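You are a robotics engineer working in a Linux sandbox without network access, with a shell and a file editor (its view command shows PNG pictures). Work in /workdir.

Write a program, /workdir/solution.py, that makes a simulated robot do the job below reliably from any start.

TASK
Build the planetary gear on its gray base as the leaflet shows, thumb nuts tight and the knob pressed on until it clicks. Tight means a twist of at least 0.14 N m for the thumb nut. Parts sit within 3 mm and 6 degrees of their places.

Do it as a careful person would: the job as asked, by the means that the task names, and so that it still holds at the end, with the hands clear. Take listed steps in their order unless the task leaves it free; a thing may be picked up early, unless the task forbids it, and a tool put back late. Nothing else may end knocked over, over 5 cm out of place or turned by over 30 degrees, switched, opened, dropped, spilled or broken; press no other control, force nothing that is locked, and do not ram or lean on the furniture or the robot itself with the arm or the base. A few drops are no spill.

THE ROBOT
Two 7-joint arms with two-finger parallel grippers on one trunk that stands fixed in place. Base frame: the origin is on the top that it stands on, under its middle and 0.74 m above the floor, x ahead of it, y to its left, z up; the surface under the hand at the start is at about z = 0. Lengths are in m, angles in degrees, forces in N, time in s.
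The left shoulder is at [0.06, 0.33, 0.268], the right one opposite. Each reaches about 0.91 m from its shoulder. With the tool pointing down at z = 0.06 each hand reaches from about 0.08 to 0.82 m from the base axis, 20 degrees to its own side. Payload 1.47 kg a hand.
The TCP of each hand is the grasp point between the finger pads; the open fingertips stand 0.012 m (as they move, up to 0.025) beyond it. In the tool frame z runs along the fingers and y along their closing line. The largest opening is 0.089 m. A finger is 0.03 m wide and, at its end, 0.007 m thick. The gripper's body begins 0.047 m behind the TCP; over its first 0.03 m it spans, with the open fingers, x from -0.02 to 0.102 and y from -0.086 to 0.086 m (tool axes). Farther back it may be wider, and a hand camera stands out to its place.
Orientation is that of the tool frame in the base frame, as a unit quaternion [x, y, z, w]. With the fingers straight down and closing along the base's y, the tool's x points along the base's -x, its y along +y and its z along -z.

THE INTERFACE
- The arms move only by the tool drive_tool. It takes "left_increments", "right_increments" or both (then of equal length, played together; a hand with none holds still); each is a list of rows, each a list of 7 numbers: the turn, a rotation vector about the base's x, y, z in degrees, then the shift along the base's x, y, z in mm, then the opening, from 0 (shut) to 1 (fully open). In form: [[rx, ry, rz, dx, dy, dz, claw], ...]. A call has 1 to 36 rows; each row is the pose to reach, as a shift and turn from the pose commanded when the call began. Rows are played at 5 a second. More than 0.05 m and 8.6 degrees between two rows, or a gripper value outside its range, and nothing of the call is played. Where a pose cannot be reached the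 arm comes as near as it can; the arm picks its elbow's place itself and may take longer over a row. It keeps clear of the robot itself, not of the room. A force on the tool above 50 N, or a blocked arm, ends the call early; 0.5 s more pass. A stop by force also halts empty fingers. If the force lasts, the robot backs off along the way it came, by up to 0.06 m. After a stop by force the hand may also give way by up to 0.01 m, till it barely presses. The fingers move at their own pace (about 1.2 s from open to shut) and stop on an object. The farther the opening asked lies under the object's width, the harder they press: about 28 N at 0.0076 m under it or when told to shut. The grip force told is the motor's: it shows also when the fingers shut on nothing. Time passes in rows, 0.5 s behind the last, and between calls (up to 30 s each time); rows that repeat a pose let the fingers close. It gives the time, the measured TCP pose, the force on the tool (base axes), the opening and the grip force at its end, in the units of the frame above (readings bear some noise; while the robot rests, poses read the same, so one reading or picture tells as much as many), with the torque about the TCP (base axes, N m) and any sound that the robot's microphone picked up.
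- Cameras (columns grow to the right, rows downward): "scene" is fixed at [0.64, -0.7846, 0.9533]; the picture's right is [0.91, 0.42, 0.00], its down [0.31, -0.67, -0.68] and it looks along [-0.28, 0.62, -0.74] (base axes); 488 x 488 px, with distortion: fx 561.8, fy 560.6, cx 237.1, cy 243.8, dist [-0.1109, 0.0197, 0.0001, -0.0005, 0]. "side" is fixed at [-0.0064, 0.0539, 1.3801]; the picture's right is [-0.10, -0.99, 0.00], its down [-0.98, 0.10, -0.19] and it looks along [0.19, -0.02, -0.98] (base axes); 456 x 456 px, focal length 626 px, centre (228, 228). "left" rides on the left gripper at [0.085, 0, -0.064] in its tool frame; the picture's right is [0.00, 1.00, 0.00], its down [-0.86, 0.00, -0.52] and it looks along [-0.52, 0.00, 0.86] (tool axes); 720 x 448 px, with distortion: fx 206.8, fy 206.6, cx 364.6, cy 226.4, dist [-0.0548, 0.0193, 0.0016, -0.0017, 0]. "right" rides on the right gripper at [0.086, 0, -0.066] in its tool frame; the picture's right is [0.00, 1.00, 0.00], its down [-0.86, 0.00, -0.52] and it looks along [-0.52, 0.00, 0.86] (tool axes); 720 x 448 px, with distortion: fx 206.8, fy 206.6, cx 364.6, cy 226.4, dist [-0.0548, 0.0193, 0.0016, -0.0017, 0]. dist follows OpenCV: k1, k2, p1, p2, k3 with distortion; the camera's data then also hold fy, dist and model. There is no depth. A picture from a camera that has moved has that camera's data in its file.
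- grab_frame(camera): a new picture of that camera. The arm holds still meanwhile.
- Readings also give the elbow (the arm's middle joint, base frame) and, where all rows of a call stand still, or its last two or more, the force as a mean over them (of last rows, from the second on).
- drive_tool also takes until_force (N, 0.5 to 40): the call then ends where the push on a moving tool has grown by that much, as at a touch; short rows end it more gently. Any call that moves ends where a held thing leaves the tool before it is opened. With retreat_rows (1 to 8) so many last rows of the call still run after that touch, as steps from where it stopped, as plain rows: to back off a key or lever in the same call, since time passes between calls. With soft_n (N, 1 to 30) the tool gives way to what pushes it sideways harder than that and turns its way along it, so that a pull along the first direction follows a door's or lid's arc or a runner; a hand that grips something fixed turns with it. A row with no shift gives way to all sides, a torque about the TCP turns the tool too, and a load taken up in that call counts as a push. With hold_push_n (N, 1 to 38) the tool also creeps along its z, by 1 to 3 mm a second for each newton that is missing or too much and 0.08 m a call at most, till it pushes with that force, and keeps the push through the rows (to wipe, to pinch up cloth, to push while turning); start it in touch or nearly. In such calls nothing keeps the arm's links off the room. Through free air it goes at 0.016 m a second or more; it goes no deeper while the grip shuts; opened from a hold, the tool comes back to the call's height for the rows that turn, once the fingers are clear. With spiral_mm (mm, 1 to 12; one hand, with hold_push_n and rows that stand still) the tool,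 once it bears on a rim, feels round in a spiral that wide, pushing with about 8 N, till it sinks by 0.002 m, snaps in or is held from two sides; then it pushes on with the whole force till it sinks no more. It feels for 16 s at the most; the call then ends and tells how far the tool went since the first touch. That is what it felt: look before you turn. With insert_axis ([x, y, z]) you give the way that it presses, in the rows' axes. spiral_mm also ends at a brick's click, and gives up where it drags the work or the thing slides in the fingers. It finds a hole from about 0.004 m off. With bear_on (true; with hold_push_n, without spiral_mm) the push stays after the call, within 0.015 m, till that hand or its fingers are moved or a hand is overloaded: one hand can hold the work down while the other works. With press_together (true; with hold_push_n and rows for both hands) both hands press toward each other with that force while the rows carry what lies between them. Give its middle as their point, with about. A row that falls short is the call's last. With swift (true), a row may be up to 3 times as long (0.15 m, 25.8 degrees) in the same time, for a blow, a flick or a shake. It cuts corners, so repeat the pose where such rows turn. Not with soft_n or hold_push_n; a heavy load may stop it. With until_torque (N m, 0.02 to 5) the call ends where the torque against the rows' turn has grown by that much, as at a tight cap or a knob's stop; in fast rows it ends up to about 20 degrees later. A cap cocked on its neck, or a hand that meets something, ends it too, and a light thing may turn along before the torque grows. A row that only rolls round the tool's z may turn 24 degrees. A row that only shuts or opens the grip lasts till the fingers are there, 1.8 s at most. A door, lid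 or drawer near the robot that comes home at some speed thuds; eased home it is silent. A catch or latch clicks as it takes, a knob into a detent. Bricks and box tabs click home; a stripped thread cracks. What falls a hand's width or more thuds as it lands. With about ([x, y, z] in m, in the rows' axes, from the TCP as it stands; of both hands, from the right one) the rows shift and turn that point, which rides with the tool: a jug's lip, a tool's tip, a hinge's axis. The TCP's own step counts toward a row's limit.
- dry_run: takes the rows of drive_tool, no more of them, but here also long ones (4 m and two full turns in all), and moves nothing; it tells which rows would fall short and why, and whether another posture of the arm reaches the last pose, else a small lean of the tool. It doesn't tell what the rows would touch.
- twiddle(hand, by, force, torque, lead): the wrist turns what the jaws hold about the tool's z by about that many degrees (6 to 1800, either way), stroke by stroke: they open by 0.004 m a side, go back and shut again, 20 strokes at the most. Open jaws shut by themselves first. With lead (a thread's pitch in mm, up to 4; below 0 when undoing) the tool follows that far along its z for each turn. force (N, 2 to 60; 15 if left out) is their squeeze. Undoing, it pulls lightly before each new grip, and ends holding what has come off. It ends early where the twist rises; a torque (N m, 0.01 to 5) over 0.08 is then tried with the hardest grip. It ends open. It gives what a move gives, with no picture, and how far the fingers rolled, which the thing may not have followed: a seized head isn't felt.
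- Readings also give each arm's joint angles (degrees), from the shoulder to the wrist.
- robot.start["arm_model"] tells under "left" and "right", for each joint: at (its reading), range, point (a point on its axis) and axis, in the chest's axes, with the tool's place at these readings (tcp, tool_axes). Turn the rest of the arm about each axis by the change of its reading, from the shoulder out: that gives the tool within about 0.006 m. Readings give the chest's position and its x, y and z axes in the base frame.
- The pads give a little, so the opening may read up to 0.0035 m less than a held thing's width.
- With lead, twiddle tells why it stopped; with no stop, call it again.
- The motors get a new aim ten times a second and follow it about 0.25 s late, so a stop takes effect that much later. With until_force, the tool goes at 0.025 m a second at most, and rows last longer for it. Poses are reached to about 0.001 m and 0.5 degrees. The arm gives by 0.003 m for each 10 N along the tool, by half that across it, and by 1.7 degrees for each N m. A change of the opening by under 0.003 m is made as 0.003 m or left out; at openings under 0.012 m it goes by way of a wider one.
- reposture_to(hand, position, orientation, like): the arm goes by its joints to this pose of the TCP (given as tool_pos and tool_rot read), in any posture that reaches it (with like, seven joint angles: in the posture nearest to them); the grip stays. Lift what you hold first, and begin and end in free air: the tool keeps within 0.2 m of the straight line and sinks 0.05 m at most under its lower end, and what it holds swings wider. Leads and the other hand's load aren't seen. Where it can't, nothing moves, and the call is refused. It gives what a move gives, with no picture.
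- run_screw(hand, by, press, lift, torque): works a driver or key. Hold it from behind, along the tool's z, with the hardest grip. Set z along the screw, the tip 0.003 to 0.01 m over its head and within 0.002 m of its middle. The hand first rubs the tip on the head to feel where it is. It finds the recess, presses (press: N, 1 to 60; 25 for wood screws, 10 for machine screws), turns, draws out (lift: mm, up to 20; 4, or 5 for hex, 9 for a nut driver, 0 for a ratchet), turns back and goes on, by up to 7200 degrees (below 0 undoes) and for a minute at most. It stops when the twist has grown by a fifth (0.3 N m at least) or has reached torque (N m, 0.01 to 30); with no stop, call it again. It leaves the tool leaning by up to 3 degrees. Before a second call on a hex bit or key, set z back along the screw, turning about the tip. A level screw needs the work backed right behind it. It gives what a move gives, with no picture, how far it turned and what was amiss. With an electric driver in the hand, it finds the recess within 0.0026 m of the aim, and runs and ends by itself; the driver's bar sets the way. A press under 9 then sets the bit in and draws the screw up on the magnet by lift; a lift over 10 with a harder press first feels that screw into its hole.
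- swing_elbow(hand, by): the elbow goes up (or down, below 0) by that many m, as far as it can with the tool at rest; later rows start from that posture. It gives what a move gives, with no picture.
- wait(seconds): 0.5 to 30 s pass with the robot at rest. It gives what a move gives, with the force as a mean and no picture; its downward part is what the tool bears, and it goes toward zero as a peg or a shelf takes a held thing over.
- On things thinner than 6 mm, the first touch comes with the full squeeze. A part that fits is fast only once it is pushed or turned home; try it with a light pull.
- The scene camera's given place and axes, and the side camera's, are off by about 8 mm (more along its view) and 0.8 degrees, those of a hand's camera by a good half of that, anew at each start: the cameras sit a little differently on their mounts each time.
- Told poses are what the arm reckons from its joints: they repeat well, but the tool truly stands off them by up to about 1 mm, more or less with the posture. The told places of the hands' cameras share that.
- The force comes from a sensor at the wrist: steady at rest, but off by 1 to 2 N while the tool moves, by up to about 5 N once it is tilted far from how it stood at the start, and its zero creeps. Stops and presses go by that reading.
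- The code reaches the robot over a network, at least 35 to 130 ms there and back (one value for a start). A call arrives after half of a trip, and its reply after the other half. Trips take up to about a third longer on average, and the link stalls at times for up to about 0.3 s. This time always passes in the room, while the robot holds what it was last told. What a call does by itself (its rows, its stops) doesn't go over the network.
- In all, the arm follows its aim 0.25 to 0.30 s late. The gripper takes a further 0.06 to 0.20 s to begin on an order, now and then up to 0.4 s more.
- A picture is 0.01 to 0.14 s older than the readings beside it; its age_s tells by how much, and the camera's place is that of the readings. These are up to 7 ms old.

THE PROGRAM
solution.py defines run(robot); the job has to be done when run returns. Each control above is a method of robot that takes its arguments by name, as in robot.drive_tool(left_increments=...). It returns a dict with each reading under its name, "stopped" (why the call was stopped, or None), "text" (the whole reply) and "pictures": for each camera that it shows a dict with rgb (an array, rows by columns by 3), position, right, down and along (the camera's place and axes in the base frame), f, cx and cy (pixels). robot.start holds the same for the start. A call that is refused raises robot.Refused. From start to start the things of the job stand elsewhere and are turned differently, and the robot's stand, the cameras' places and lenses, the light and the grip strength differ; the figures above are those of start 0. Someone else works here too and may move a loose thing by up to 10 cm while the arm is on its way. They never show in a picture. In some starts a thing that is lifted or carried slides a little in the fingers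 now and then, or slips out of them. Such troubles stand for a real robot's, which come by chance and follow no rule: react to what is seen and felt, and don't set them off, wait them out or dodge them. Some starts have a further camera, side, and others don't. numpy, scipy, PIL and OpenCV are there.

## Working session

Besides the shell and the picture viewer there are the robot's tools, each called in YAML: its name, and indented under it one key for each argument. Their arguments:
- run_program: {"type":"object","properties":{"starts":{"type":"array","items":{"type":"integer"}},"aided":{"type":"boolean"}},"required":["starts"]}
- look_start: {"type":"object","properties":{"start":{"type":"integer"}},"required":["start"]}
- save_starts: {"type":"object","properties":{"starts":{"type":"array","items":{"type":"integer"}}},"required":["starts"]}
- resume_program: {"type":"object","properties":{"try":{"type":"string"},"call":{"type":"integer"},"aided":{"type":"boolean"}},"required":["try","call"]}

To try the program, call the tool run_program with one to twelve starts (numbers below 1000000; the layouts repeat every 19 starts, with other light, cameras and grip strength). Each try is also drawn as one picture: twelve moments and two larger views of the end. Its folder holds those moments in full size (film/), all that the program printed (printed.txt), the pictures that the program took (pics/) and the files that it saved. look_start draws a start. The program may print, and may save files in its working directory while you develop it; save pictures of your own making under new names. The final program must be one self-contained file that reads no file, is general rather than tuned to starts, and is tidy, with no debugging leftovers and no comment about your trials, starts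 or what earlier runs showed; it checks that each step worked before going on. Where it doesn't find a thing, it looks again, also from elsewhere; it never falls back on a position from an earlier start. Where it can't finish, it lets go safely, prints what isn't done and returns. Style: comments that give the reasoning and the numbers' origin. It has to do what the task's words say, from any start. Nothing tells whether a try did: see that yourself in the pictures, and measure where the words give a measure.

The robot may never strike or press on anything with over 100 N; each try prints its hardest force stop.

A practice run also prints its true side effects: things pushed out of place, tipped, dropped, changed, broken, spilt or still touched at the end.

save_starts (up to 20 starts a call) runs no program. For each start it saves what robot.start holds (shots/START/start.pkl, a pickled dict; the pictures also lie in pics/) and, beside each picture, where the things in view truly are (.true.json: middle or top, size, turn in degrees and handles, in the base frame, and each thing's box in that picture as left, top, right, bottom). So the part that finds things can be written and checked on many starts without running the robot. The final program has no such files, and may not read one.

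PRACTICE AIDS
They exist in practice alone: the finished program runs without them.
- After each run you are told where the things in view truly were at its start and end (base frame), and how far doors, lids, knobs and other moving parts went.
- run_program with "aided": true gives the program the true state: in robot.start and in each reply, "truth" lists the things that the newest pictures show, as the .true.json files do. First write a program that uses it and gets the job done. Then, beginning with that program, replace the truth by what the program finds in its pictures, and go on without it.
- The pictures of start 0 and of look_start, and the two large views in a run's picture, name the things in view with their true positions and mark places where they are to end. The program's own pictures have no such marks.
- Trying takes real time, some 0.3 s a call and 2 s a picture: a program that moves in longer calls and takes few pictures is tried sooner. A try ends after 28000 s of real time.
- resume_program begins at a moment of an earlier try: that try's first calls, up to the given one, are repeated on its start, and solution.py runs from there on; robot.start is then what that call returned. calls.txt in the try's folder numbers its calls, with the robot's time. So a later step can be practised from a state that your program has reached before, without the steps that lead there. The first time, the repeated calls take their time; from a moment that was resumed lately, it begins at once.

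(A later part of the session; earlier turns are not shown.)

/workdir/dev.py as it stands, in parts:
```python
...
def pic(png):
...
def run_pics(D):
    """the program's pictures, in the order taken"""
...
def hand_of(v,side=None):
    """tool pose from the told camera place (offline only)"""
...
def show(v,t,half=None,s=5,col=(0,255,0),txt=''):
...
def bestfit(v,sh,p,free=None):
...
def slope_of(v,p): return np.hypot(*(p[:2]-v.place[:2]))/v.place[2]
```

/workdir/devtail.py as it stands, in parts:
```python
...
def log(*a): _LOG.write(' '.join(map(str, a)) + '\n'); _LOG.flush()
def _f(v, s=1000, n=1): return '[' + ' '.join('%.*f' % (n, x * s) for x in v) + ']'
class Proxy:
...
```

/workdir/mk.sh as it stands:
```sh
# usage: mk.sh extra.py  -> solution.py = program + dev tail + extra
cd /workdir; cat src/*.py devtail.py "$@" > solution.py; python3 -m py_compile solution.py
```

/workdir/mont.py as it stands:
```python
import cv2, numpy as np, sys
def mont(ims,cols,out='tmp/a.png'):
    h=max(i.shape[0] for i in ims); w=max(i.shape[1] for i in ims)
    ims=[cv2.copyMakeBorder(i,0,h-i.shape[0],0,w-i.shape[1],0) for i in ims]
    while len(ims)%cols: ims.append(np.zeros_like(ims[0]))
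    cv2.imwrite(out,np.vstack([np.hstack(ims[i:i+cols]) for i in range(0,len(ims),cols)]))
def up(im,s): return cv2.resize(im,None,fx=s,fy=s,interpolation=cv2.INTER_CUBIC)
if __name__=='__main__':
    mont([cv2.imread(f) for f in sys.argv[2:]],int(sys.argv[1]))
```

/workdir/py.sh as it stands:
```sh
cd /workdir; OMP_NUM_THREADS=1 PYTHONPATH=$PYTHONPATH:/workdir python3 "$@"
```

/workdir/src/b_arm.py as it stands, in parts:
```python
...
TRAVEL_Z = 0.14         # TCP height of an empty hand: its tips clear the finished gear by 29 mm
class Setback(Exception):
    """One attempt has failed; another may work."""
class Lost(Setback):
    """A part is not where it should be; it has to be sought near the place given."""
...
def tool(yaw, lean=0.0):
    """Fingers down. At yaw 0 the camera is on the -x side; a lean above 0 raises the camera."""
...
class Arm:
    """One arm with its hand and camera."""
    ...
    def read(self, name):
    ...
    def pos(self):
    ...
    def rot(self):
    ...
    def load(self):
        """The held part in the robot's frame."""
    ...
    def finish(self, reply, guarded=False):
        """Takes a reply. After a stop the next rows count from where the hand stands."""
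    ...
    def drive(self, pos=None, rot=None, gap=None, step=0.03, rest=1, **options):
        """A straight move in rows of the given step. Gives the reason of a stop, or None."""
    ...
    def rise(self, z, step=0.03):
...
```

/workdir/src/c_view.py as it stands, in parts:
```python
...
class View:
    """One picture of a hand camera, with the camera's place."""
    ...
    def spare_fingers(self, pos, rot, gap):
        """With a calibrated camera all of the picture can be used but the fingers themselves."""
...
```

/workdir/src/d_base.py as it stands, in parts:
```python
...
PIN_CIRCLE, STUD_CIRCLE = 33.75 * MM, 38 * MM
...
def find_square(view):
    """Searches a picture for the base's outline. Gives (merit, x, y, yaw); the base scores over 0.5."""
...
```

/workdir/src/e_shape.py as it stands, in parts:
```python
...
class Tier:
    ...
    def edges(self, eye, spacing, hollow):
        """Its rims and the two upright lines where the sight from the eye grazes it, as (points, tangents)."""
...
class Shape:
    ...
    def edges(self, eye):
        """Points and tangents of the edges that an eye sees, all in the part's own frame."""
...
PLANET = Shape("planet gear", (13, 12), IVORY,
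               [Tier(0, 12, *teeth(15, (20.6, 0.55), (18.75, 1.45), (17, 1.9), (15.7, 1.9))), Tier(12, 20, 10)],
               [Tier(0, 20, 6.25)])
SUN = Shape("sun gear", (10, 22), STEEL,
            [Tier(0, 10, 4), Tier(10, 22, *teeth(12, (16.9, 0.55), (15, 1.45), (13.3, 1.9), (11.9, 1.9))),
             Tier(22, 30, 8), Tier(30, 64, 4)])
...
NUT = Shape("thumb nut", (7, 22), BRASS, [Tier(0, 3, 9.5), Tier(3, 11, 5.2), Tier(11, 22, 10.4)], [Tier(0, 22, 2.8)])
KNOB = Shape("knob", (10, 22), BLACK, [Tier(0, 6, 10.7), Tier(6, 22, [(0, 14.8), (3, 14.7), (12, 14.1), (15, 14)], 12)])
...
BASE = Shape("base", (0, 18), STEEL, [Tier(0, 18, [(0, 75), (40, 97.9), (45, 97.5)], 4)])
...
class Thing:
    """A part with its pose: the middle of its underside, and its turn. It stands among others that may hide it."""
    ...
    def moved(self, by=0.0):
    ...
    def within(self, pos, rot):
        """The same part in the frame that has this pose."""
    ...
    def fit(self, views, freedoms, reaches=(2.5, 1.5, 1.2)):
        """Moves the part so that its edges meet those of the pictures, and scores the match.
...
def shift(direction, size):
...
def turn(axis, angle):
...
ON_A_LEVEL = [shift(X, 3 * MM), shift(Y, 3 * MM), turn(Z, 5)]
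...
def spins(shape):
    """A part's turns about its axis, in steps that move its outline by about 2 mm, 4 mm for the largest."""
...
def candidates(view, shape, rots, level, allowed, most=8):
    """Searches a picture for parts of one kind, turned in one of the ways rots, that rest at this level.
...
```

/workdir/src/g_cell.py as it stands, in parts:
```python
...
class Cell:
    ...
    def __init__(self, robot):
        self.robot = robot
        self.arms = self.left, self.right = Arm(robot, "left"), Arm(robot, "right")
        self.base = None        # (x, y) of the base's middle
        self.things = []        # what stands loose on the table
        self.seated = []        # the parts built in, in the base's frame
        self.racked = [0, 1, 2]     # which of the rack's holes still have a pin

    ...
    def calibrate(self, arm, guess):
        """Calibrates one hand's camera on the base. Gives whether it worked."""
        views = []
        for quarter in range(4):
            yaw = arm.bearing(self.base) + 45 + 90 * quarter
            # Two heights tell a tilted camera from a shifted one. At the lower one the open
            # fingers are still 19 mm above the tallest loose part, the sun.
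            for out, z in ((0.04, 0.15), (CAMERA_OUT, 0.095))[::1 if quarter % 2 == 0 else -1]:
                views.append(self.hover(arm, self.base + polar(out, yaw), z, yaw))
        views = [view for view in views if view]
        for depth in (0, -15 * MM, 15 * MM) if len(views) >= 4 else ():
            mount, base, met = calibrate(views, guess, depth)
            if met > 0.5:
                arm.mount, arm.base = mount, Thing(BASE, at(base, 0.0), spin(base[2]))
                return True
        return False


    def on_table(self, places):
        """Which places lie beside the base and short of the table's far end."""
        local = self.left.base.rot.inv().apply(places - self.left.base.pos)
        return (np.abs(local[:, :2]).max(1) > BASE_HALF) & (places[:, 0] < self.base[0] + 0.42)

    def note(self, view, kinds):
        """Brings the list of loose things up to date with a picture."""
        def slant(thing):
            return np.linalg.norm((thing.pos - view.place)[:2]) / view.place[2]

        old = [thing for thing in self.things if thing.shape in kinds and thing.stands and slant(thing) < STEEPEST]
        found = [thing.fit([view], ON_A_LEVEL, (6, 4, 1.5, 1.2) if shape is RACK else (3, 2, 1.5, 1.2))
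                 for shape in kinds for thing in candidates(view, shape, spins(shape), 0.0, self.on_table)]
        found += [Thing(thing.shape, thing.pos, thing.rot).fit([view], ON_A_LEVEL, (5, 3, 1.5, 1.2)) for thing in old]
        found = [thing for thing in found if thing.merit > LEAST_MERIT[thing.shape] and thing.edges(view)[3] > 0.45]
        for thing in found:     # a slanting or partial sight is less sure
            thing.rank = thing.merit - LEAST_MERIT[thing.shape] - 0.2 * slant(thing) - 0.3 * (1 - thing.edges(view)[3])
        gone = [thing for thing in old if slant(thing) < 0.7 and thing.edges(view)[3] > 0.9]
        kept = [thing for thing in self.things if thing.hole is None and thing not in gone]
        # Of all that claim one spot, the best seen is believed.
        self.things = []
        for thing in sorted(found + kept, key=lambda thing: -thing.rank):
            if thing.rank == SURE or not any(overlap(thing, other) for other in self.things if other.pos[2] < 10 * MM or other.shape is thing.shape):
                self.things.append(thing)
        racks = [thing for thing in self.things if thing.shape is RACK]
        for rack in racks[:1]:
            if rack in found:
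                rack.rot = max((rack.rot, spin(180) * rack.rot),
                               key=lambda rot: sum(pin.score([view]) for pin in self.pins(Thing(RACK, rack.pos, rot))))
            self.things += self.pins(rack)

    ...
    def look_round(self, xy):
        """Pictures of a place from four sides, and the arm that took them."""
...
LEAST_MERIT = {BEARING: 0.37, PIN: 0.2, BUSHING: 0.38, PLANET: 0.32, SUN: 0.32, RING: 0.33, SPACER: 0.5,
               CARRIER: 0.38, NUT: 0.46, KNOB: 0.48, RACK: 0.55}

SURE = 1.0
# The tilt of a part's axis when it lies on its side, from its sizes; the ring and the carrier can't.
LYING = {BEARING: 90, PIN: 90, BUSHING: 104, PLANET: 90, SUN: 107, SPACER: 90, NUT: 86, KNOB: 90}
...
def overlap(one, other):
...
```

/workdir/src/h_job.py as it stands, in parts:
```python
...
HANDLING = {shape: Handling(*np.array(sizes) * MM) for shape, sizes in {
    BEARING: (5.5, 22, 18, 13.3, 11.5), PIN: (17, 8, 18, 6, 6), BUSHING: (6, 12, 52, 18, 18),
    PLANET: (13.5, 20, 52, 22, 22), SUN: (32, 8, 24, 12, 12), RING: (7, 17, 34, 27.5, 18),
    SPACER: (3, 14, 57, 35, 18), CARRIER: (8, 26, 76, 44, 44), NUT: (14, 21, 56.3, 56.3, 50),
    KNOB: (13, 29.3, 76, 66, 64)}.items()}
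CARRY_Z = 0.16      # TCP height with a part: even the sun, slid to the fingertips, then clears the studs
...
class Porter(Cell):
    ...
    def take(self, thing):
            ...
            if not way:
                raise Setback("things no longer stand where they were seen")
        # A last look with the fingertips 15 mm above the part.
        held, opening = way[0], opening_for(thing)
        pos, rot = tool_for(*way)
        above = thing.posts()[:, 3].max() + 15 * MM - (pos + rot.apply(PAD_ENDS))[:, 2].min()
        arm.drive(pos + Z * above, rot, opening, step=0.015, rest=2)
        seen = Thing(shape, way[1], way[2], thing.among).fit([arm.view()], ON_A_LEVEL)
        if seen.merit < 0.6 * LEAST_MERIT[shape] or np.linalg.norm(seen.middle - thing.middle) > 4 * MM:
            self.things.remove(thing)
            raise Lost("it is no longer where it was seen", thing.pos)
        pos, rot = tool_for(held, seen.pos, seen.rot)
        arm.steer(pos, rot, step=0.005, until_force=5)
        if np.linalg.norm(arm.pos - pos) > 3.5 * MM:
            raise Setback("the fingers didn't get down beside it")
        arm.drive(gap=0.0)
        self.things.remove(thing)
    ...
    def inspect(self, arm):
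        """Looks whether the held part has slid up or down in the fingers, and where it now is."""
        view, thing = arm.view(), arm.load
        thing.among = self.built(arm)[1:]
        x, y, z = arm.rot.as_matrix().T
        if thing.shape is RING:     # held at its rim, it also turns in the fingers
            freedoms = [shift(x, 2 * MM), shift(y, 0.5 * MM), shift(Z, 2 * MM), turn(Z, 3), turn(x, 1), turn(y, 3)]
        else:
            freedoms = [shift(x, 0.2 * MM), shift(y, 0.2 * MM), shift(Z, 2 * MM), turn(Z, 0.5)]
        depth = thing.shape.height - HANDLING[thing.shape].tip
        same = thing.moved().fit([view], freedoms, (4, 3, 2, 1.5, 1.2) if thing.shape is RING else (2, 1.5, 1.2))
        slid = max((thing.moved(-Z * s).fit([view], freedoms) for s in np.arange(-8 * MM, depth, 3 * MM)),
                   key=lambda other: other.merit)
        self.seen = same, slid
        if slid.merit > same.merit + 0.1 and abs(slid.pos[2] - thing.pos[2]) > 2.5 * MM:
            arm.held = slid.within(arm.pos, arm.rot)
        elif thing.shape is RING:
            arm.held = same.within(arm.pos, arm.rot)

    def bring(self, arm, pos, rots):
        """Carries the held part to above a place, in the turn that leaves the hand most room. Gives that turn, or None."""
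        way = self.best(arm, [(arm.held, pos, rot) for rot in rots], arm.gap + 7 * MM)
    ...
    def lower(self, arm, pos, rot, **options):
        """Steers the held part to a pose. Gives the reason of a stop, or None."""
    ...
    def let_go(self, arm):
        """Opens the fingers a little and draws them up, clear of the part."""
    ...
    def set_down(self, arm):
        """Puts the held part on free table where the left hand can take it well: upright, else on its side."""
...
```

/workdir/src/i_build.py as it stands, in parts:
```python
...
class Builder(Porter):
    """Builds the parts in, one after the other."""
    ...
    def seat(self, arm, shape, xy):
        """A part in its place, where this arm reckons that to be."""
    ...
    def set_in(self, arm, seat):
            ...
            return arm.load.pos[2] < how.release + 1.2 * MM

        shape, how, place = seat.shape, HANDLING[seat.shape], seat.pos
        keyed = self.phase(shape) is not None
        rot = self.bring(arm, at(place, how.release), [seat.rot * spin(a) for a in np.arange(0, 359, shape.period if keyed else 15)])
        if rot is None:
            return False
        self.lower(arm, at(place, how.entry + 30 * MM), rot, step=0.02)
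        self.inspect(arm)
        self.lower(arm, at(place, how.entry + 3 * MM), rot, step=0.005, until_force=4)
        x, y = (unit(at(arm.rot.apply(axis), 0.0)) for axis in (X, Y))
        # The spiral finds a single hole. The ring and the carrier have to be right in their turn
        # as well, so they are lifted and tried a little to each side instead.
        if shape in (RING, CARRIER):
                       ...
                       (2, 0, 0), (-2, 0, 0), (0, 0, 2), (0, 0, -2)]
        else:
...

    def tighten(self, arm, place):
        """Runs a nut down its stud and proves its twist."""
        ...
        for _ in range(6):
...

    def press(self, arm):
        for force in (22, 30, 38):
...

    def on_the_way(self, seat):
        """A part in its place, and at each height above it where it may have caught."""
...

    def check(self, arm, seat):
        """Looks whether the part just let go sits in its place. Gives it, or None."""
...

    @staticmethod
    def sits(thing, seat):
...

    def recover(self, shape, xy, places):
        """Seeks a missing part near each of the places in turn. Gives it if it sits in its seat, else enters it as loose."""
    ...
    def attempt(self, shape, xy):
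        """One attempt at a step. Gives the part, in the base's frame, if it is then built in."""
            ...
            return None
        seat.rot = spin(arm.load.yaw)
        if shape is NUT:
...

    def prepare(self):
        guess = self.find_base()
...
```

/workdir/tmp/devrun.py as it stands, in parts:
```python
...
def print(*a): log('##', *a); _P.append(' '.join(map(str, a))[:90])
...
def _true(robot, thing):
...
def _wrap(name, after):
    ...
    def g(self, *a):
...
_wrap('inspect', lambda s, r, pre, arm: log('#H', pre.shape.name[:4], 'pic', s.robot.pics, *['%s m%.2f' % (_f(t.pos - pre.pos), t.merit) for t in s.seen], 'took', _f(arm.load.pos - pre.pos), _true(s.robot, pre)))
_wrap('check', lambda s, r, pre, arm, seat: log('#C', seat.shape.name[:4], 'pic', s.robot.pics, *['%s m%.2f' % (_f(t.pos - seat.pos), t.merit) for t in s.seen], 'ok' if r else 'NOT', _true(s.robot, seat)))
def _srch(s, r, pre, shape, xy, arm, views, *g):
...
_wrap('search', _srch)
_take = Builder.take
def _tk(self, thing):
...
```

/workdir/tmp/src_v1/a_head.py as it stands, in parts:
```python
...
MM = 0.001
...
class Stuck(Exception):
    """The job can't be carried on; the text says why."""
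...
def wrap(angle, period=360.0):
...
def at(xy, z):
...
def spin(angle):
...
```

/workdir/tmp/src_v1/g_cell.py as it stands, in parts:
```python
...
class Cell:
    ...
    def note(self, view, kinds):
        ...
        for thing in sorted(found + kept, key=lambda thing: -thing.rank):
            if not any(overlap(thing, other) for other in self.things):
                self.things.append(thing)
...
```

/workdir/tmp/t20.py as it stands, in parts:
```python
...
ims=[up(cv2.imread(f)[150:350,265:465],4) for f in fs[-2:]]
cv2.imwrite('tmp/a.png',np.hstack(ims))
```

View /workdir/runs/030_start46/film.png

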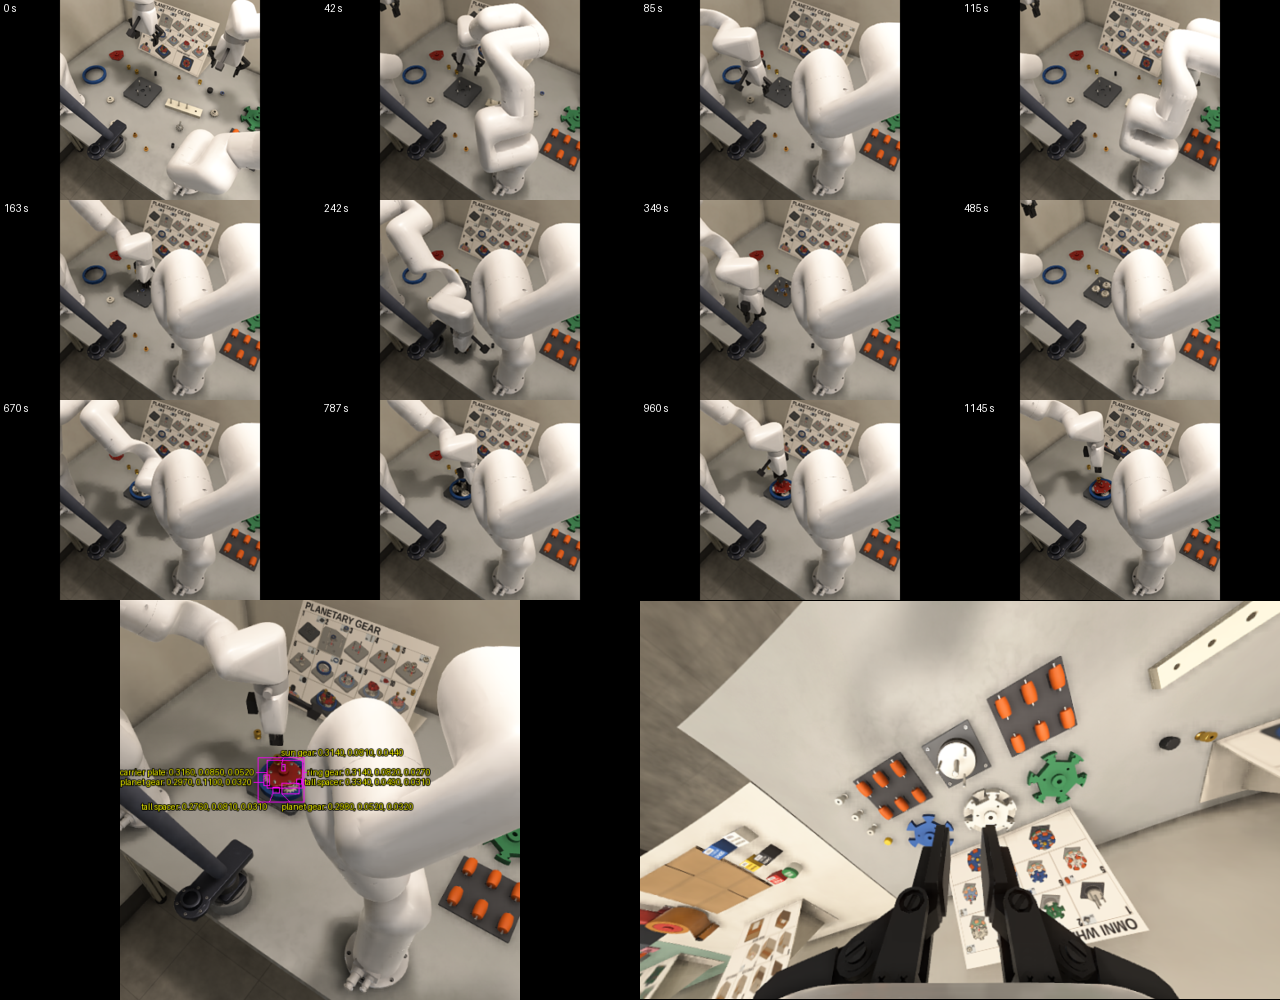

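```bash
cd /workdir && ls runs/030_start46 | head; sed -n '465,492p' runs/030_start46/calls.txt | cut -c1-400; grep -l twid runs/*/log.txt | head -20
```

```text
calls.txt
film
film.png
log.txt
pics
printed.txt
solution.py
465 831.9 s drive_tool
466 831.9 s grab_frame
467 834.1 s drive_tool
468 835.4 s drive_tool
469 898.5 s twiddle
470 899.5 s drive_tool
471 900.9 s drive_tool
472 960.5 s twiddle
473 961.5 s drive_tool
474 963.1 s drive_tool
475 998.7 s twiddle
476 999.7 s drive_tool
477 1001.3 s drive_tool
478 1002.3 s drive_tool
479 1030.5 s twiddle
480 1031.5 s drive_tool
481 1033.1 s drive_tool
482 1034.1 s drive_tool
483 1062.3 s twiddle
484 1063.3 s drive_tool
485 1064.8 s drive_tool
486 1065.8 s drive_tool
487 1140.8 s twiddle
488 1141.8 s drive_tool
489 1143.2 s drive_tool
490 1144.2 s drive_tool
491 1145.2 s drive_tool
runs/019_start0/log.txt
runs/020_start0/log.txt
runs/021_start0/log.txt
runs/030_start46/log.txt
```

```bash
cd /workdir && for r in 019 020 021; do echo == $r; grep -A3 twid runs/${r}_start0/log.txt | cut -c1-420 | head -24; done
```

```text
== 019
r twiddle 650.0 [334.6  46.9  91.4] e [0. 0. 0.] F [0.5, 0.3, -0.2] [-0.06, 0.06, 0.0] g 0.0315  [('fingers rolled', 720.0), ('strokes', 5)]
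]
left_mean force: [0.52, -0.36, -0.28]
left_ft_torque: [0.07, 0.09, 0.0]
--
r twiddle 699.5 [333.8  46.9  88.9] e [0. 0. 0.] F [0.3, 0.4, 0.1] [-0.08, 0.04, 0.0] g 0.0315  [('fingers rolled', 720.0), ('strokes', 6)]

left_mean force: [0.51, -0.36, -0.13]
left_ft_torque: [0.06, 0.06, 0.0]
--
r twiddle 749.9 [333.5  47.3  86.1] e [0. 0. 0.] F [0.3, 0.3, -0.4] [-0.07, 0.04, 0.0] g 0.0315  [('fingers rolled', 720.0), ('strokes', 6)]
left_mean force: [0.43, -0.27, 0.13]
left_ft_torque: [0.05, 0.07, -0.01]
left_finger_gap: 0.0323
--
r twiddle 762.7 [333.3  47.5  86. ] e [0. 0. 0.] F [0.4, 0.4, -1.0] [-0.08, 0.06, -0.01] g 0.0315 the twist at the wrist rose to t [('fingers rolled', 17.0), ('strokes', 2)]
 -0.01]
left_finger_gap: 0.0323
left_finger_force: 0.1
== 020
r twiddle 879.2 [334.5 112.6  94. ] e [0. 0. 0.] F [0.4, 0.2, -0.4] [-0.06, 0.04, 0.0] g 0.0315  [('fingers rolled', 1210.0), ('strokes', 7)]
[-0.417, 0.909, 0.0, -0.003]
r twiddle 939.5 [334.3 112.2  91.3] e [0. 0. 0.] F [0.2, 0.0, -0.3] [-0.02, 0.01, 0.01] g 0.0315  [('fingers rolled', 900.0), ('strokes', 6)]
[-0.413, 0.911, 0.005, -0.005]
r twiddle 962.0 [335.1 112.7  90.9] e [0. 0. 0.] F [-0.2, 0.0, -0.5] [-0.03, -0.04, 0.01] g 0.0315 the twist at the wrist rose to t [('fingers rolled', 40.0), ('strokes', 2)]
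[0.929, 0.37, -0.002, -0.005]
r . 963.3 [334.9 113.1 150.5] e [ 0.2 -0.   0.5] F [0.3, 0.2, -0.4] [-0.06, 0.04, 0.0] g 0.0315  
r . 964.3 [334.8 113.1 150.3] e [ 0.1 -0.   0.3] F [0.3, 0.1, -0.4] [-0.05, 0.04, 0.0] g 0.0357  
== 021
r twiddle 1045.6 [277.5  80.6  91.5] e [0. 0. 0.] F [0.3, 0.1, -0.1] [-0.03, 0.03, 0.0] g 0.0315  [('fingers rolled', 1180.0), ('strokes', 7)]
[-0.64, 0.768, -0.003, -0.007] None
r twiddle 1130.8 [277.4  80.1  89.3] e [0. 0. 0.] F [0.2, 0.0, -0.3] [-0.03, 0.03, 0.0] g 0.0315 the twist at the wrist rose to t [('fingers rolled', 994.0), ('strokes', 9)]
[0.695, 0.719, -0.004, 0.005] the twist at the wrist rose to the torque asked for
r grip 1132.6 [277.4  80.1  89.3] e [0. 0. 0.] F [0.0, 0.1, -0.4] [-0.1, -0.13, 0.05] g 0.0209  
r turn3 1133.7 [277.4  80.2  89.3] e [0.  0.1 0. ] F [0.2, 0.0, -0.4] [-0.06, 0.0, 0.24] g 0.0209  
```

```bash
cd /workdir && cat > tmp/nut1.py <<'E'
def run(robot):
    robot = Proxy(robot); arm = Arm.__new__(Arm)
    arm.robot, arm.side, arm.reply, arm.held = robot, 'left', robot.start, None
    arm.aim, arm.aim_rot, arm.aim_gap = arm.pos, arm.rot, 0.0
    place = arm.pos.copy()
    def tw(**k):
        r = robot.twiddle(hand='left', **k); arm.finish(r, True); arm.aim, arm.aim_rot, arm.aim_gap = arm.pos, arm.rot, arm.gap
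        log([l for l in r['text'].split('\n') if not l.startswith(('left', 'right', 'chest'))])
        arm.drive(at(place, 0.0895), tool(arm.yaw))
    def sweep(step, n):
        arm.drive(gap=0.0); out = [arm.read('ft_torque')[2]]
        for k in range(n):
            arm.drive(rot=spin(step) * arm.aim_rot); out.append(arm.read('ft_torque')[2])
        print(step, np.round(out, 2), arm.gap)
        arm.drive(gap=0.03)
    tw(by=1800, lead=1, torque=0.28, force=15)
    sweep(-2, 12)
    sweep(-2, 8)
    arm.drive(gap=0.0)
    print(arm.drive(rot=spin(-8) * arm.aim_rot, until_torque=0.18), arm.read('ft_torque'))
    arm.drive(gap=0.03)
    tw(by=360, lead=1, torque=0.28, force=30)
    sweep(-2, 6)
    sweep(2, 15)
    sweep(-2, 20)
E
sh mk.sh tmp/nut1.py
```

```text
(no output)
```

resume_program:
  try: "030_start46"
  call: 474
  aided: true

```text
start 46: the program ran to its end; ended at 1121 s after 78 calls; force stops 0; side effects: none; picture: runs/031_start46/film.png
truly, at the start (base frame, m): ball bearing middle [0.535, -0.263, 0.006], turned -120.0 degrees; planet pin middle [0.326, -0.082, 0.029], turned -79.0 degrees; flanged bushing middle [0.068, -0.119, 0.01], turned 24.0 degrees; planet gear middle [0.183, 0.183, 0.01], turned -71.0 degrees; tall spacer middle [0.141, -0.207, 0.013], turned -14.0 degrees; planet pin middle [0.334, -0.121, 0.029], turned -79.0 degrees; flanged bushing middle [0.507, -0.022, 0.01], turned -45.0 degrees; planet gear middle [0.398, -0.282, 0.01], turned 131.0 degrees; tall spacer middle [0.174, -0.274, 0.013], turned 23.0 degrees; planet pin middle [0.341, -0.16, 0.029], turned -79.0 degrees; flanged bushing middle [0.095, -0.04, 0.01], turned -11.0 degrees; planet gear middle [0.085, 0.074, 0.01],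 turned 121.0 degrees; tall spacer middle [0.456, 0.097, 0.013], turned -81.0 degrees; sun gear middle [0.233, -0.186, 0.032], turned -1.0 degrees; ring gear middle [0.266, 0.377, 0.009], turned -126.0 degrees; carrier plate middle [0.463, 0.388, 0.009], turned -154.0 degrees
truly, at the end (base frame, m): ball bearing middle [0.315, 0.08, 0.017], turned -135.0 degrees; planet pin middle [0.298, 0.051, 0.029], turned -26.0 degrees; flanged bushing middle [0.349, 0.08, 0.028], turned 37.0 degrees; planet gear middle [0.299, 0.051, 0.032], turned -167.0 degrees; tall spacer middle [0.334, 0.113, 0.031], turned 52.0 degrees; planet pin middle [0.298, 0.109, 0.029], turned 8.0 degrees; flanged bushing middle [0.298, 0.051, 0.028], turned -23.0 degrees; planet gear middle [0.299, 0.109, 0.032], turned -168.0 degrees; tall spacer middle [0.277, 0.081, 0.031], turned 142.0 degrees; planet pin middle [0.349, 0.08, 0.029], turned -90.0 degrees; flanged bushing middle [0.299, 0.109, 0.028], turned -5.0 degrees; planet gear middle [0.349, 0.08, 0.032], turned 49.0 degrees; tall spacer middle [0.334, 0.047, 0.031], turned -60.0 degrees; sun gear middle [0.315, 0.08, 0.044], turned 31.0 degrees; ring gear middle [0.316, 0.08, 0.027], turned 146.0 degrees; carrier plate middle [0.317, 0.083, 0.052], turned 149.0 degrees
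-2 [0.   0.17 0.17 0.15 0.16 0.11 0.11 0.05 0.08 0.12 0.15 0.16 0.26] 0.0208
-2 [-0.01  0.19  0.17  0.2   0.14  0.16  0.02  0.08  0.08] 0.0208
stopped in row 3 (left hand): the torque grew by the amount asked; the commanded pose is now the measured one [ 0.   -0.04 -0.11]
-2 [0.01 0.18 0.18 0.22 0.2  0.19 0.19] 0.0208
2 [ 0.03 -0.07 -0.06 -0.06 -0.08 -0.09 -0.1  -0.16 -0.15 -0.12 -0.15 -0.17
 -0.1  -0.1  -0.14 -0.06] 0.0208
-2 [0.02 0.19 0.15 0.13 0.16 0.12 0.11 0.08 0.11 0.11 0.21 0.21 0.21 0.15
 0.14 0.15 0.12 0.13 0.07 0.12 0.14] 0.0208
```

```bash
cd /workdir && grep -A1 twid runs/031_start46/log.txt | cut -c1-900; grep -c . runs/031_start46/log.txt; sed -n 3,20p runs/031_start46/log.txt | cut -c1-150; python3 - <<'E'
import pickle
s=pickle.load(open('/workdir/shots/0/start.pkl','rb')); print([k for k in s])
E
```

```text
   1 twid l 1007 [334.6 112.7 90.7] y160.2 F[-0.6 -0.3 -0.3] T[0.04 -0.11 0.01] g31.6 {'by': 1800, 'lead': 1, 'torque': 0.28, 'force': 15} STOP the twist at the wrist rose to the torque asked fo [('fingers rolled', 236.0), ('strokes', 5)]
['t: 1007.1', 'fingers rolled: 236.0', 'strokes: 5', 'stopped: the twist at the wrist rose to the torque asked for']
--
  30 twid l 1070 [334.2 113.5 88.4] y115.8 F[-0.8 0.1 -0.4] T[-0.01 -0.14 0.01] g31.6 {'by': 360, 'lead': 1, 'torque': 0.28, 'force': 30}  [('fingers rolled', 360.0), ('strokes', 4)]
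['t: 1070.1', 'fingers rolled: 360.0', 'strokes: 4']
80
   2 driv l 1008 [336.2 112.6 89.4] y160.2 F[-0.5 -0.1 -0.1] T[0.02 -0.09 0.01] g31.6   
   3 driv l 1010 [336.1 112.5 89.4] y160.2 F[-0.8 -0.5 0.0] T[-0.06 -0.01 0.00] g20.8   
   4 driv l 1011 [336.2 112.4 89.4] y158.4 F[-0.4 -0.7 -0.2] T[0.01 -0.10 0.17] g20.8   
   5 driv l 1012 [336.1 112.2 89.4] y156.6 F[-0.7 -0.8 0.0] T[-0.03 -0.09 0.17] g20.8   
   6 driv l 1013 [336.1 112.2 89.4] y154.3 F[-0.4 -0.7 -0.1] T[0.03 -0.06 0.15] g20.8   
   7 driv l 1014 [336.1 112.1 89.4] y152.7 F[-0.6 -0.6 -0.3] T[-0.03 -0.09 0.16] g20.8   
   8 driv l 1015 [336.2 111.9 89.4] y150.2 F[-0.8 -0.8 0.0] T[0.05 -0.13 0.11] g20.8   
   9 driv l 1016 [336.2 111.8 89.4] y148.3 F[-0.9 -0.8 0.1] T[-0.01 -0.10 0.11] g20.8   
  10 driv l 1017 [336.1 111.8 89.4] y146.4 F[-1.2 -0.5 0.0] T[0.01 -0.17 0.05] g20.8   
  11 driv l 1018 [336.1 111.7 89.4] y144.3 F[-1.3 -0.7 0.2] T[0.06 -0.20 0.08] g20.8   
  12 driv l 1019 [336.1 111.6 89.4] y142.4 F[-0.9 -0.6 0.3] T[0.07 -0.15 0.12] g20.8   
  13 driv l 1020 [336.1 111.5 89.4] y140.4 F[-0.6 -0.7 -0.4] T[0.02 -0.11 0.15] g20.4   
  14 driv l 1021 [336.1 111.5 89.4] y138.5 F[-0.8 -1.0 -0.2] T[0.06 -0.11 0.16] g20.8   
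  15 driv l 1022 [336.0 111.5 89.4] y136.5 F[-1.5 -3.9 -0.5] T[-0.06 -0.02 0.26] g20.8   
  16 driv l 1023 [336.5 112.2 89.1] y136.0 F[-0.6 -0.6 -0.1] T[0.09 -0.12 0.01] g29.6   
  17 driv l 1024 [335.9 111.6 89.2] y136.0 F[-2.4 -2.5 0.0] T[0.09 -0.14 -0.01] g20.8   
  18 driv l 1026 [336.1 111.5 89.1] y134.7 F[-2.9 -2.7 0.2] T[0.01 -0.07 0.19] g20.8   
  19 driv l 1026 [335.9 111.5 89.2] y132.5 F[-2.7 -4.4 -0.4] T[0.02 -0.10 0.17] g20.8   
['stopped', 'text', 't', 'left_tool_pos', 'left_tool_rot', 'left_ft_force', 'left_ft_torque', 'left_finger_gap', 'left_finger_force', 'left_joint angles', 'left_elbow', 'right_tool_pos', 'right_tool_rot', 'right_ft_force', 'right_ft_torque', 'right_finger_gap', 'right_finger_force', 'right_joint angles', 'right_elbow', 'chest position', 'chest axes', 'pictures', 'arm_model']
```

```bash
cd /workdir && cat > tmp/t23.py <<'E'
import os,sys; os.chdir('/workdir'); sys.path.insert(0,'.')
from dev import *
D=sys.argv[1]
fs=run_pics(D); L=open(D+'/log.txt').read().split('\n')
# gap at each picture
gaps={}; g={'l':0.089,'r':0.089}
for l in L:
    m=re.match(r'\s*\d+ \w+ ([lr]) .* g([\d.]+)',l)
    if m: g[m[1]]=float(m[2])/1000
    m=re.match(r'\s*\d+ pic#(\d+) (\w)',l)
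    if m: gaps[int(m[1])]=g[m[2]]
first=[f for f in fs[:20] if 'left' in f][:8]
V=[View(pic(f),np.zeros(6)) for f in first]
guess=max(find_square(v) for v in V[:2])[1:]
mount,base,met=calibrate(V,guess,0); print(mount,base,met)
B=Thing(BASE,at(base,0.0),spin(base[2]))
for l in L:
    m=re.match(r'#([HC]) (\w+) +pic (\d+)',l)
    if m and 'left' in fs[int(m[3])-1]:
        n=int(m[3]); v=View(pic(fs[n-1]),mount); v.spare_fingers(*hand_of(v),gaps[n])
        t=B.moved().fit([v],ON_A_LEVEL,(4,2.5,1.5,1.2))
        print(m[1],m[2],n,np.round((t.pos-B.pos)[:2]*1000,1),round(t.yaw-B.yaw,2),round(t.merit,2),round(t.edges(v)[3],2),end=' | ')
E
sh py.sh tmp/t23.py runs/030_start46
```

```text
[-0.00029745  0.0010765  -0.00134763 -0.00339198  0.00347919 -0.00242044] [0.31592791 0.08008049 0.18900493] 0.8565815324165029
H pin 35 [-0.1  0.4] 0.01 0.7 0.87 | H pin 36 [-0.4  0.2] 0.1 0.67 0.83 | H pin 37 [-0.6  0.3] 0.19 0.57 0.79 | C pin 38 [-0.1  0.2] 0.09 0.72 0.87 | H pin 41 [ 0.5 -0.6] -0.04 0.63 0.84 | H pin 42 [ 0.3 -0.6] 0.01 0.61 0.79 | H pin 43 [ 0.6 -0.2] 0.0 0.6 0.78 | C pin 44 [ 0.3 -0.5] -0.06 0.64 0.83 | H pin 47 [-0.2  0.1] 0.14 0.69 0.84 | C pin 48 [-0.4  0.2] 0.15 0.72 0.83 | H bush 51 [-0.2 -0.1] 0.13 0.65 0.88 | H bush 52 [-0.7 -0.3] 0.11 0.64 0.85 | H bush 53 [-0.7 -0.4] -0.06 0.57 0.78 | C bush 54 [-0.6 -0.3] -0.1 0.63 0.84 | H bush 59 [ 0.4 -0.4] -0.06 0.63 0.87 | C bush 60 [ 0.7 -0.6] -0.03 0.66 0.85 | H bush 63 [-0.5  0.2] -0.02 0.66 0.88 | C bush 64 [-0.4  0.3] -0.06 0.68 0.86 | H plan 69 [-0.2 -0.5] -0.35 0.53 0.87 | H plan 70 [-0.2 -0.4] -0.17 0.55 0.84 | H plan 71 [-0.3 -0.5] -0.12 0.57 0.81 | C plan 72 [-0.2 -0.7] -0.3 0.61 0.85 | H plan 75 [-0.7 -0.4] -0.03 0.63 0.93 | C plan 76 [-0.5 -0.1] -0.11 0.68 0.9 | H sun 98 [-0.6 -0.3] -0.12 0.67 0.87 | H sun 99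 [-0.5 -0.4] -0.05 0.69 0.85 | H sun 100 [-0.6 -0.7] 0.0 0.72 0.85 | H sun 101 [-0.6 -0.6] -0.04 0.69 0.85 | H sun 102 [-0.6 -0.5] -0.01 0.68 0.84 | C sun 103 [-0.8 -0.4] -0.06 0.66 0.87 | H ring 106 [-0.2  0.5] -0.14 0.58 0.92 | C ring 107 [-0.3  0.6] -0.06 0.6 0.93 | H spac 112 [-0.3 -0.4] -0.12 0.46 0.87 | H spac 113 [-0.4 -0.6] -0.03 0.47 0.85 | H spac 114 [ 0.1 -0.6] -0.04 0.49 0.8 | C spac 115 [-0.3 -0.8] 0.03 0.45 0.86 | H spac 120 [ 0.3 -0.2] 0.02 0.6 0.96 | C spac 121 [ 0.  -0.6] 0.02 0.59 0.94 | H spac 124 [-0.3 -0.4] -0.18 0.49 0.85 | C spac 125 [-0.3 -0.1] -0.1 0.53 0.86 | H carr 128 [0.2 0.1] 0.34 0.53 0.91 | C carr 129 [-0.1  0. ] 0.25 0.65 0.9 | H thum 132 [-0.4 -0.1] -0.26 0.56 0.93 | 
```

```bash
cd /workdir && grep -n -B1 -A6 '#F sun' runs/030_start46/log.txt | head -12 | cut -c1-200; cat > tmp/t24.py <<'E'
import os,sys; os.chdir('/workdir'); sys.path.insert(0,'.')
from dev import *
D='runs/030_start46'; fs=run_pics(D)
mount=np.array([-0.00029745,0.0010765,-0.00134763,-0.00339198,0.00347919,-0.00242044])
v=View(pic(fs[82]),mount); v.spare_fingers(*hand_of(v),0.027); print(fs[82])
p=np.array([0.235,-0.186,0])
for x in candidates(v,SUN,spins(SUN),0.0,lambda q:q[:,0]<9): print(x.pos,x.merit,x.fit([v],ON_A_LEVEL,(3,2,1.5,1.2)).merit,x.edges(v)[3])
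t=bestfit(v,SUN,p); print(t.pos,t.merit,t.edges(v)[3],slope_of(v,p))
cv2.imwrite('tmp/a.png',show(v,t,90,4))
E
sh py.sh tmp/t24.py
```

```text
320-#C plan pic 82 [0.1 0.2 -0.5] m0.35 [0.1 0.2 -0.5] m0.35 ok TRUE [-0.2 0.8 0.0] yaw 3 tilt 0
321:#F sun gear sun[235 -185]57
322- 279 driv r 482 [298.4 48.9 136.5] y159.0 F[-0.3 -0.2 -0.4] T[0.02 -0.05 0.00] g26.4   
323- 280 repo r 485 [269.7 -620.4 380.3] y-29.0 F[-0.4 -0.5 -0.2] T[0.06 -0.06 0.00] g26.4   
324- 281 repo l 489 [235.1 -185.9 140.6] y104.5 F[-0.5 -0.4 0.4] T[0.06 -0.09 0.02] g26.8   
325- 282 pic#83 left
326-## The sun gear: things no longer stand where they were seen.
327- 283 driv l 492 [235.1 -185.5 140.5] y104.6 F[-0.6 -0.2 0.2] T[0.03 -0.10 0.01] g88.4   
--
353- 309 pic#95 left
354:#F sun gear sun[235 -186]60
355- 310 repo l 552 [235.6 -186.3 140.4] y179.4 F[-0.5 -0.6 0.1] T[0.09 -0.08 0.01] g88.4   
runs/030_start46/pics/322_left.png
[ 0.23407307 -0.18697033  0.        ] 0.2864628750456334 0.2883741234247924 1.0
[ 0.23419414 -0.18671458  0.        ] 0.2883287450872002 1.0 0.41564738824913483
```

View /workdir/tmp/a.png

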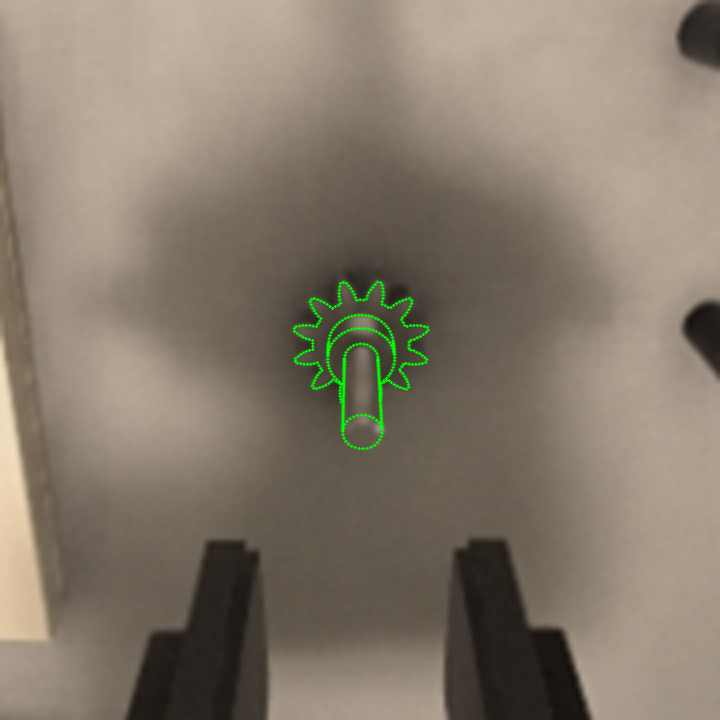

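```bash
cd /workdir && python3 - <<'E'
p='src/g_cell.py'; s=open(p).read()
s=s.replace("""        found += [Thing(thing.shape, thing.pos, thing.rot).fit([view], ON_A_LEVEL, (5, 3, 1.5, 1.2)) for thing in old]
        found = [thing for thing in found if thing.merit > LEAST_MERIT[thing.shape] and thing.edges(view)[3] > 0.45]
""","""        anew = [Thing(thing.shape, thing.pos, thing.rot).fit([view], ON_A_LEVEL, (5, 3, 1.5, 1.2)) for thing in old]
        found = [thing for thing in found + anew if thing.merit > LEAST_MERIT[thing.shape] and thing.edges(view)[3] > 0.45]
""")
s=s.replace("""        gone = [thing for thing in old if slant(thing) < 0.7 and thing.edges(view)[3] > 0.9]
""","""        # What is in plain view goes by this picture alone, unless it shows faintly, as in the hand's shadow.
        gone = [thing for thing, now in zip(old, anew) if slant(thing) < 0.7 and thing.edges(view)[3] > 0.9
                and not FAINT < now.merit / LEAST_MERIT[thing.shape] <= 1]
""")
s=s.replace("if thing.rank == SURE or not any(overlap(thing, other) for other in self.things if other.pos[2] < 10 * MM or other.shape is thing.shape):",
 "if not any(overlap(thing, other) for other in self.things):")
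s=s.replace("""SURE = 1.0
""","""FAINT = 0.6     # this share of the least score will do for a part that is expected at a place
""")
s=s.replace("""                return True
        return False


    def on_table""","""                return True
        return False

    def base_stands(self, arm, view):
        \"\"\"Whether a picture shows the base where it was. One picture tells its place to about 1 mm.\"\"\"
        seen = arm.base.moved().fit([view], ON_A_LEVEL, (5, 3, 1.5, 1.2))
        off = np.linalg.norm(seen.pos - arm.base.pos) + STUD_CIRCLE * (seen.rot * arm.base.rot.inv()).magnitude()
        self.based = off, seen.merit
        return seen.merit > 0.25 and off < 1.8 * MM

    def follow_base(self):
        \"\"\"Measures the base's place anew; it stands loose, and the twist on a nut can shift it.\"\"\"
        arm, views = self.look_round(self.base)
        was = arm.base
        now = was.moved().fit(views, ON_A_LEVEL, (8, 5, 3, 1.5, 1.2))
        if now.merit < 0.3 and views:
            _, x, y, yaw = max(map(find_square, views))
            now = Thing(BASE, (x, y, 0), spin(was.yaw + wrap(yaw - was.yaw, 90))).fit(views, ON_A_LEVEL, (8, 5, 3, 1.5, 1.2))
        if now.merit < 0.3:
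            raise Stuck("the base is no longer to be seen")
        for arm in self.arms:
            arm.base = Thing(BASE, arm.base.pos + now.pos - was.pos, spin(arm.base.yaw + now.yaw - was.yaw))
        self.base, self.base_in_doubt = self.left.base.pos[:2], False

    def on_table""")
s=s.replace("""        self.things = []        # what""","""        self.base_in_doubt = False
        self.things = []        # what""")
open(p,'w').write(s)

p='src/h_job.py'; s=open(p).read()
s=s.replace("0.6 * LEAST_MERIT","FAINT * LEAST_MERIT")
s=s.replace('''        """Looks whether the held part has slid up or down in the fingers, and where it now is."""
''','''        """Looks whether the held part has slid up or down in the fingers, and where it now is. Gives the picture."""
''')
s=s.replace("""            arm.held = same.within(arm.pos, arm.rot)

""","""            arm.held = same.within(arm.pos, arm.rot)
        return view

""")
open(p,'w').write(s)

p='src/i_build.py'; s=open(p).read()
s=s.replace("0.6 * LEAST_MERIT","FAINT * LEAST_MERIT")
s=s.replace("""        self.inspect(arm)
        self.lower(arm, at(place, how.entry + 3 * MM)""","""        if not self.base_stands(arm, self.inspect(arm)):
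            self.base_in_doubt = True
            raise Setback("the base seems to have moved")
        self.lower(arm, at(place, how.entry + 3 * MM)""")
a=s.index("    def tighten("); b=s.index("    def press(")
s=s[:a]+'''    def tighten(self, arm):
        """Runs a nut down its stud till the wrist feels it tight. Gives whether it did so at the nut's seat.

        The thread's pitch is 1 mm, so it takes about 6 turns. 0.14 N m are asked for; the pads slip
        at little more than 0.2 N m, and the last calls ask less in case the grip is weak.
        """
        how, grip = HANDLING[NUT], arm.aim - arm.load.pos
        whole, rolled, torques = (how.entry - how.seat) / MM * 360, 0.0, [0.22, 0.22, 0.19, 0.17, 0.16]
        arm.held, self.base_in_doubt = None, True
        while torques:
            # The hand follows the thread even where the pads slip, so it is given one spare turn at a time.
            reply = self.robot.twiddle(hand=arm.side, by=float(np.clip(whole - rolled + 180, 360, 1800)), lead=1,
                                       torque=torques[0] if rolled < whole else torques.pop(0), force=15)
            stop = arm.finish(reply, guarded=True)
            arm.aim, arm.aim_rot, arm.aim_gap = arm.pos, arm.rot, arm.gap
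            rolled += max(reply["fingers rolled"], 30)
            if "torque asked" in str(stop):
                return rolled > whole - 540
            arm.drive(at(arm.aim, how.entry - min(rolled, whole) / 360 * MM + grip[2]), tool(arm.yaw))
        return False

'''+s[b:]
a=s.index("    def check("); b=s.index("    @staticmethod")
s=s[:a]+'''    def check(self, seat, view):
        """Whether a picture shows the part just let go in its place."""
        freedoms = [shift(Z, 2 * MM), turn(Z, 3), shift(X, 0.1 * MM), shift(Y, 0.1 * MM)]
        rots = spins(PLANET) if seat.shape is PLANET else [seat.rot]
        fits = [Thing(seat.shape, thing.pos, rot, seat.among).fit([view], freedoms) for thing in self.on_the_way(seat) for rot in rots]
        best = max(fits, key=lambda thing: thing.merit + 0.05 * self.sits(thing, seat))
        self.seen = fits[0], best
        return best if self.sits(best, seat) and best.merit > FAINT * LEAST_MERIT[seat.shape] else None

    def read_planets(self, arm, view):
        """Measures how the planets are turned, as the sun may have turned them on its way in."""
        built = self.built(arm)
        for planet, where in zip(self.seated, built[-len(self.seated):]):
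            if planet.shape is PLANET:
                others = [thing for thing in built if thing is not where]
                seen = max((Thing(PLANET, where.pos, rot, others).fit([view], ON_A_LEVEL) for rot in spins(PLANET)),
                           key=lambda thing: thing.merit)
                if seen.merit > LEAST_MERIT[PLANET]:
                    planet.rot = spin(seen.yaw - arm.base.yaw)

'''+s[b:]
a=s.index("        seat.rot = spin(arm.load.yaw)"); b=s.index("    def prepare(")
s=s[:a]+'''        seat.rot, hold = spin(arm.load.yaw), arm.aim
        if shape is NUT and not self.tighten(arm):
            raise Stuck("a thumb nut doesn't get tight on its seat")
        if shape is KNOB:
            self.press(arm)
        self.let_go(arm)
        view = arm.view()
        thing = self.check(seat, view)
        if not thing:
            raise Lost("it doesn't seem to sit in its place", seat.pos)
        if shape is SUN:
            self.read_planets(arm, view)
        if shape is PLANET and self.seated[-1].shape is PLANET:
            # The sun goes in only if all planets are turned alike; feeling for the pin may have turned this one.
            off = wrap(self.seat(arm, shape, xy).yaw - thing.yaw, PLANET.period)
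            if abs(off) > 3:
                arm.drive(hold + Z * MM, step=0.005, until_force=5)
                arm.drive(gap=0.0)
                arm.drive(rot=spin(off) * arm.aim_rot)
                self.let_go(arm)
                thing = self.check(seat, arm.view()) or thing
        return thing.within(arm.base.pos, arm.base.rot)

    def clear_hands(self):
        for arm in self.arms:
            if arm.held:
                arm.rise(CARRY_Z, step=0.01)
                self.things.append(self.set_down(arm))
            elif arm.aim[2] < TRAVEL_Z - MM:
                self.let_go(arm)
                arm.rise(TRAVEL_Z)

    def build_in(self, shape, xy):
        trouble = None
        for self.tries in range(10):
            try:
                if trouble:
                    self.clear_hands()
                if self.base_in_doubt:
                    self.follow_base()
                if isinstance(trouble, Lost):
                    thing = self.recover(shape, xy, [trouble.place])
                else:
                    thing = self.attempt(shape, xy)
                trouble = None
                if thing:
                    self.seated.append(Thing(shape, at(xy, HANDLING[shape].seat), spin(thing.yaw)))
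                    return
            except Setback as why:
                print(f"The {shape.name}: {why}.")
                trouble = why
        raise Stuck(f"the {shape.name} could not be built in")

'''+s[b:]
open(p,'w').write(s)

p='tmp/devrun.py'; s=open(p).read()
s=s.replace("_wrap('check', lambda s, r, pre, arm, seat:","_wrap('check', lambda s, r, pre, seat, view:")
s=s.replace("'ok' if r else 'NOT', _true(s.robot, seat)))","'ok' if r else 'NOT', 'yaw %.0f' % wrap(s.seen[1].yaw - seat.yaw, seat.shape.period), _true(s.robot, seat)))")
s=s.replace("_take = Builder.take","""_wrap('base_stands', lambda s, r, pre, arm, view: log('#B %.1f m%.2f' % (s.based[0] * 1000, s.based[1]), r))
_wrap('follow_base', lambda s, r, pre: log('#B now', _f(s.left.base.pos), '%.2f' % s.left.base.yaw))
def _prep(s, r, pre):
    log('#B start', _f(s.left.base.pos), '%.2f' % s.left.base.yaw)
    pickle.dump({a.side: (a.mount, a.base.pos, a.base.yaw) for a in s.arms}, open('cal.pkl', 'wb'))
_wrap('prepare', _prep)
_take = Builder.take""")
open(p,'w').write(s)
E
grep -n "SURE" src/*.py; sh mk.sh tmp/devrun.py
```

```text
(no output)
```

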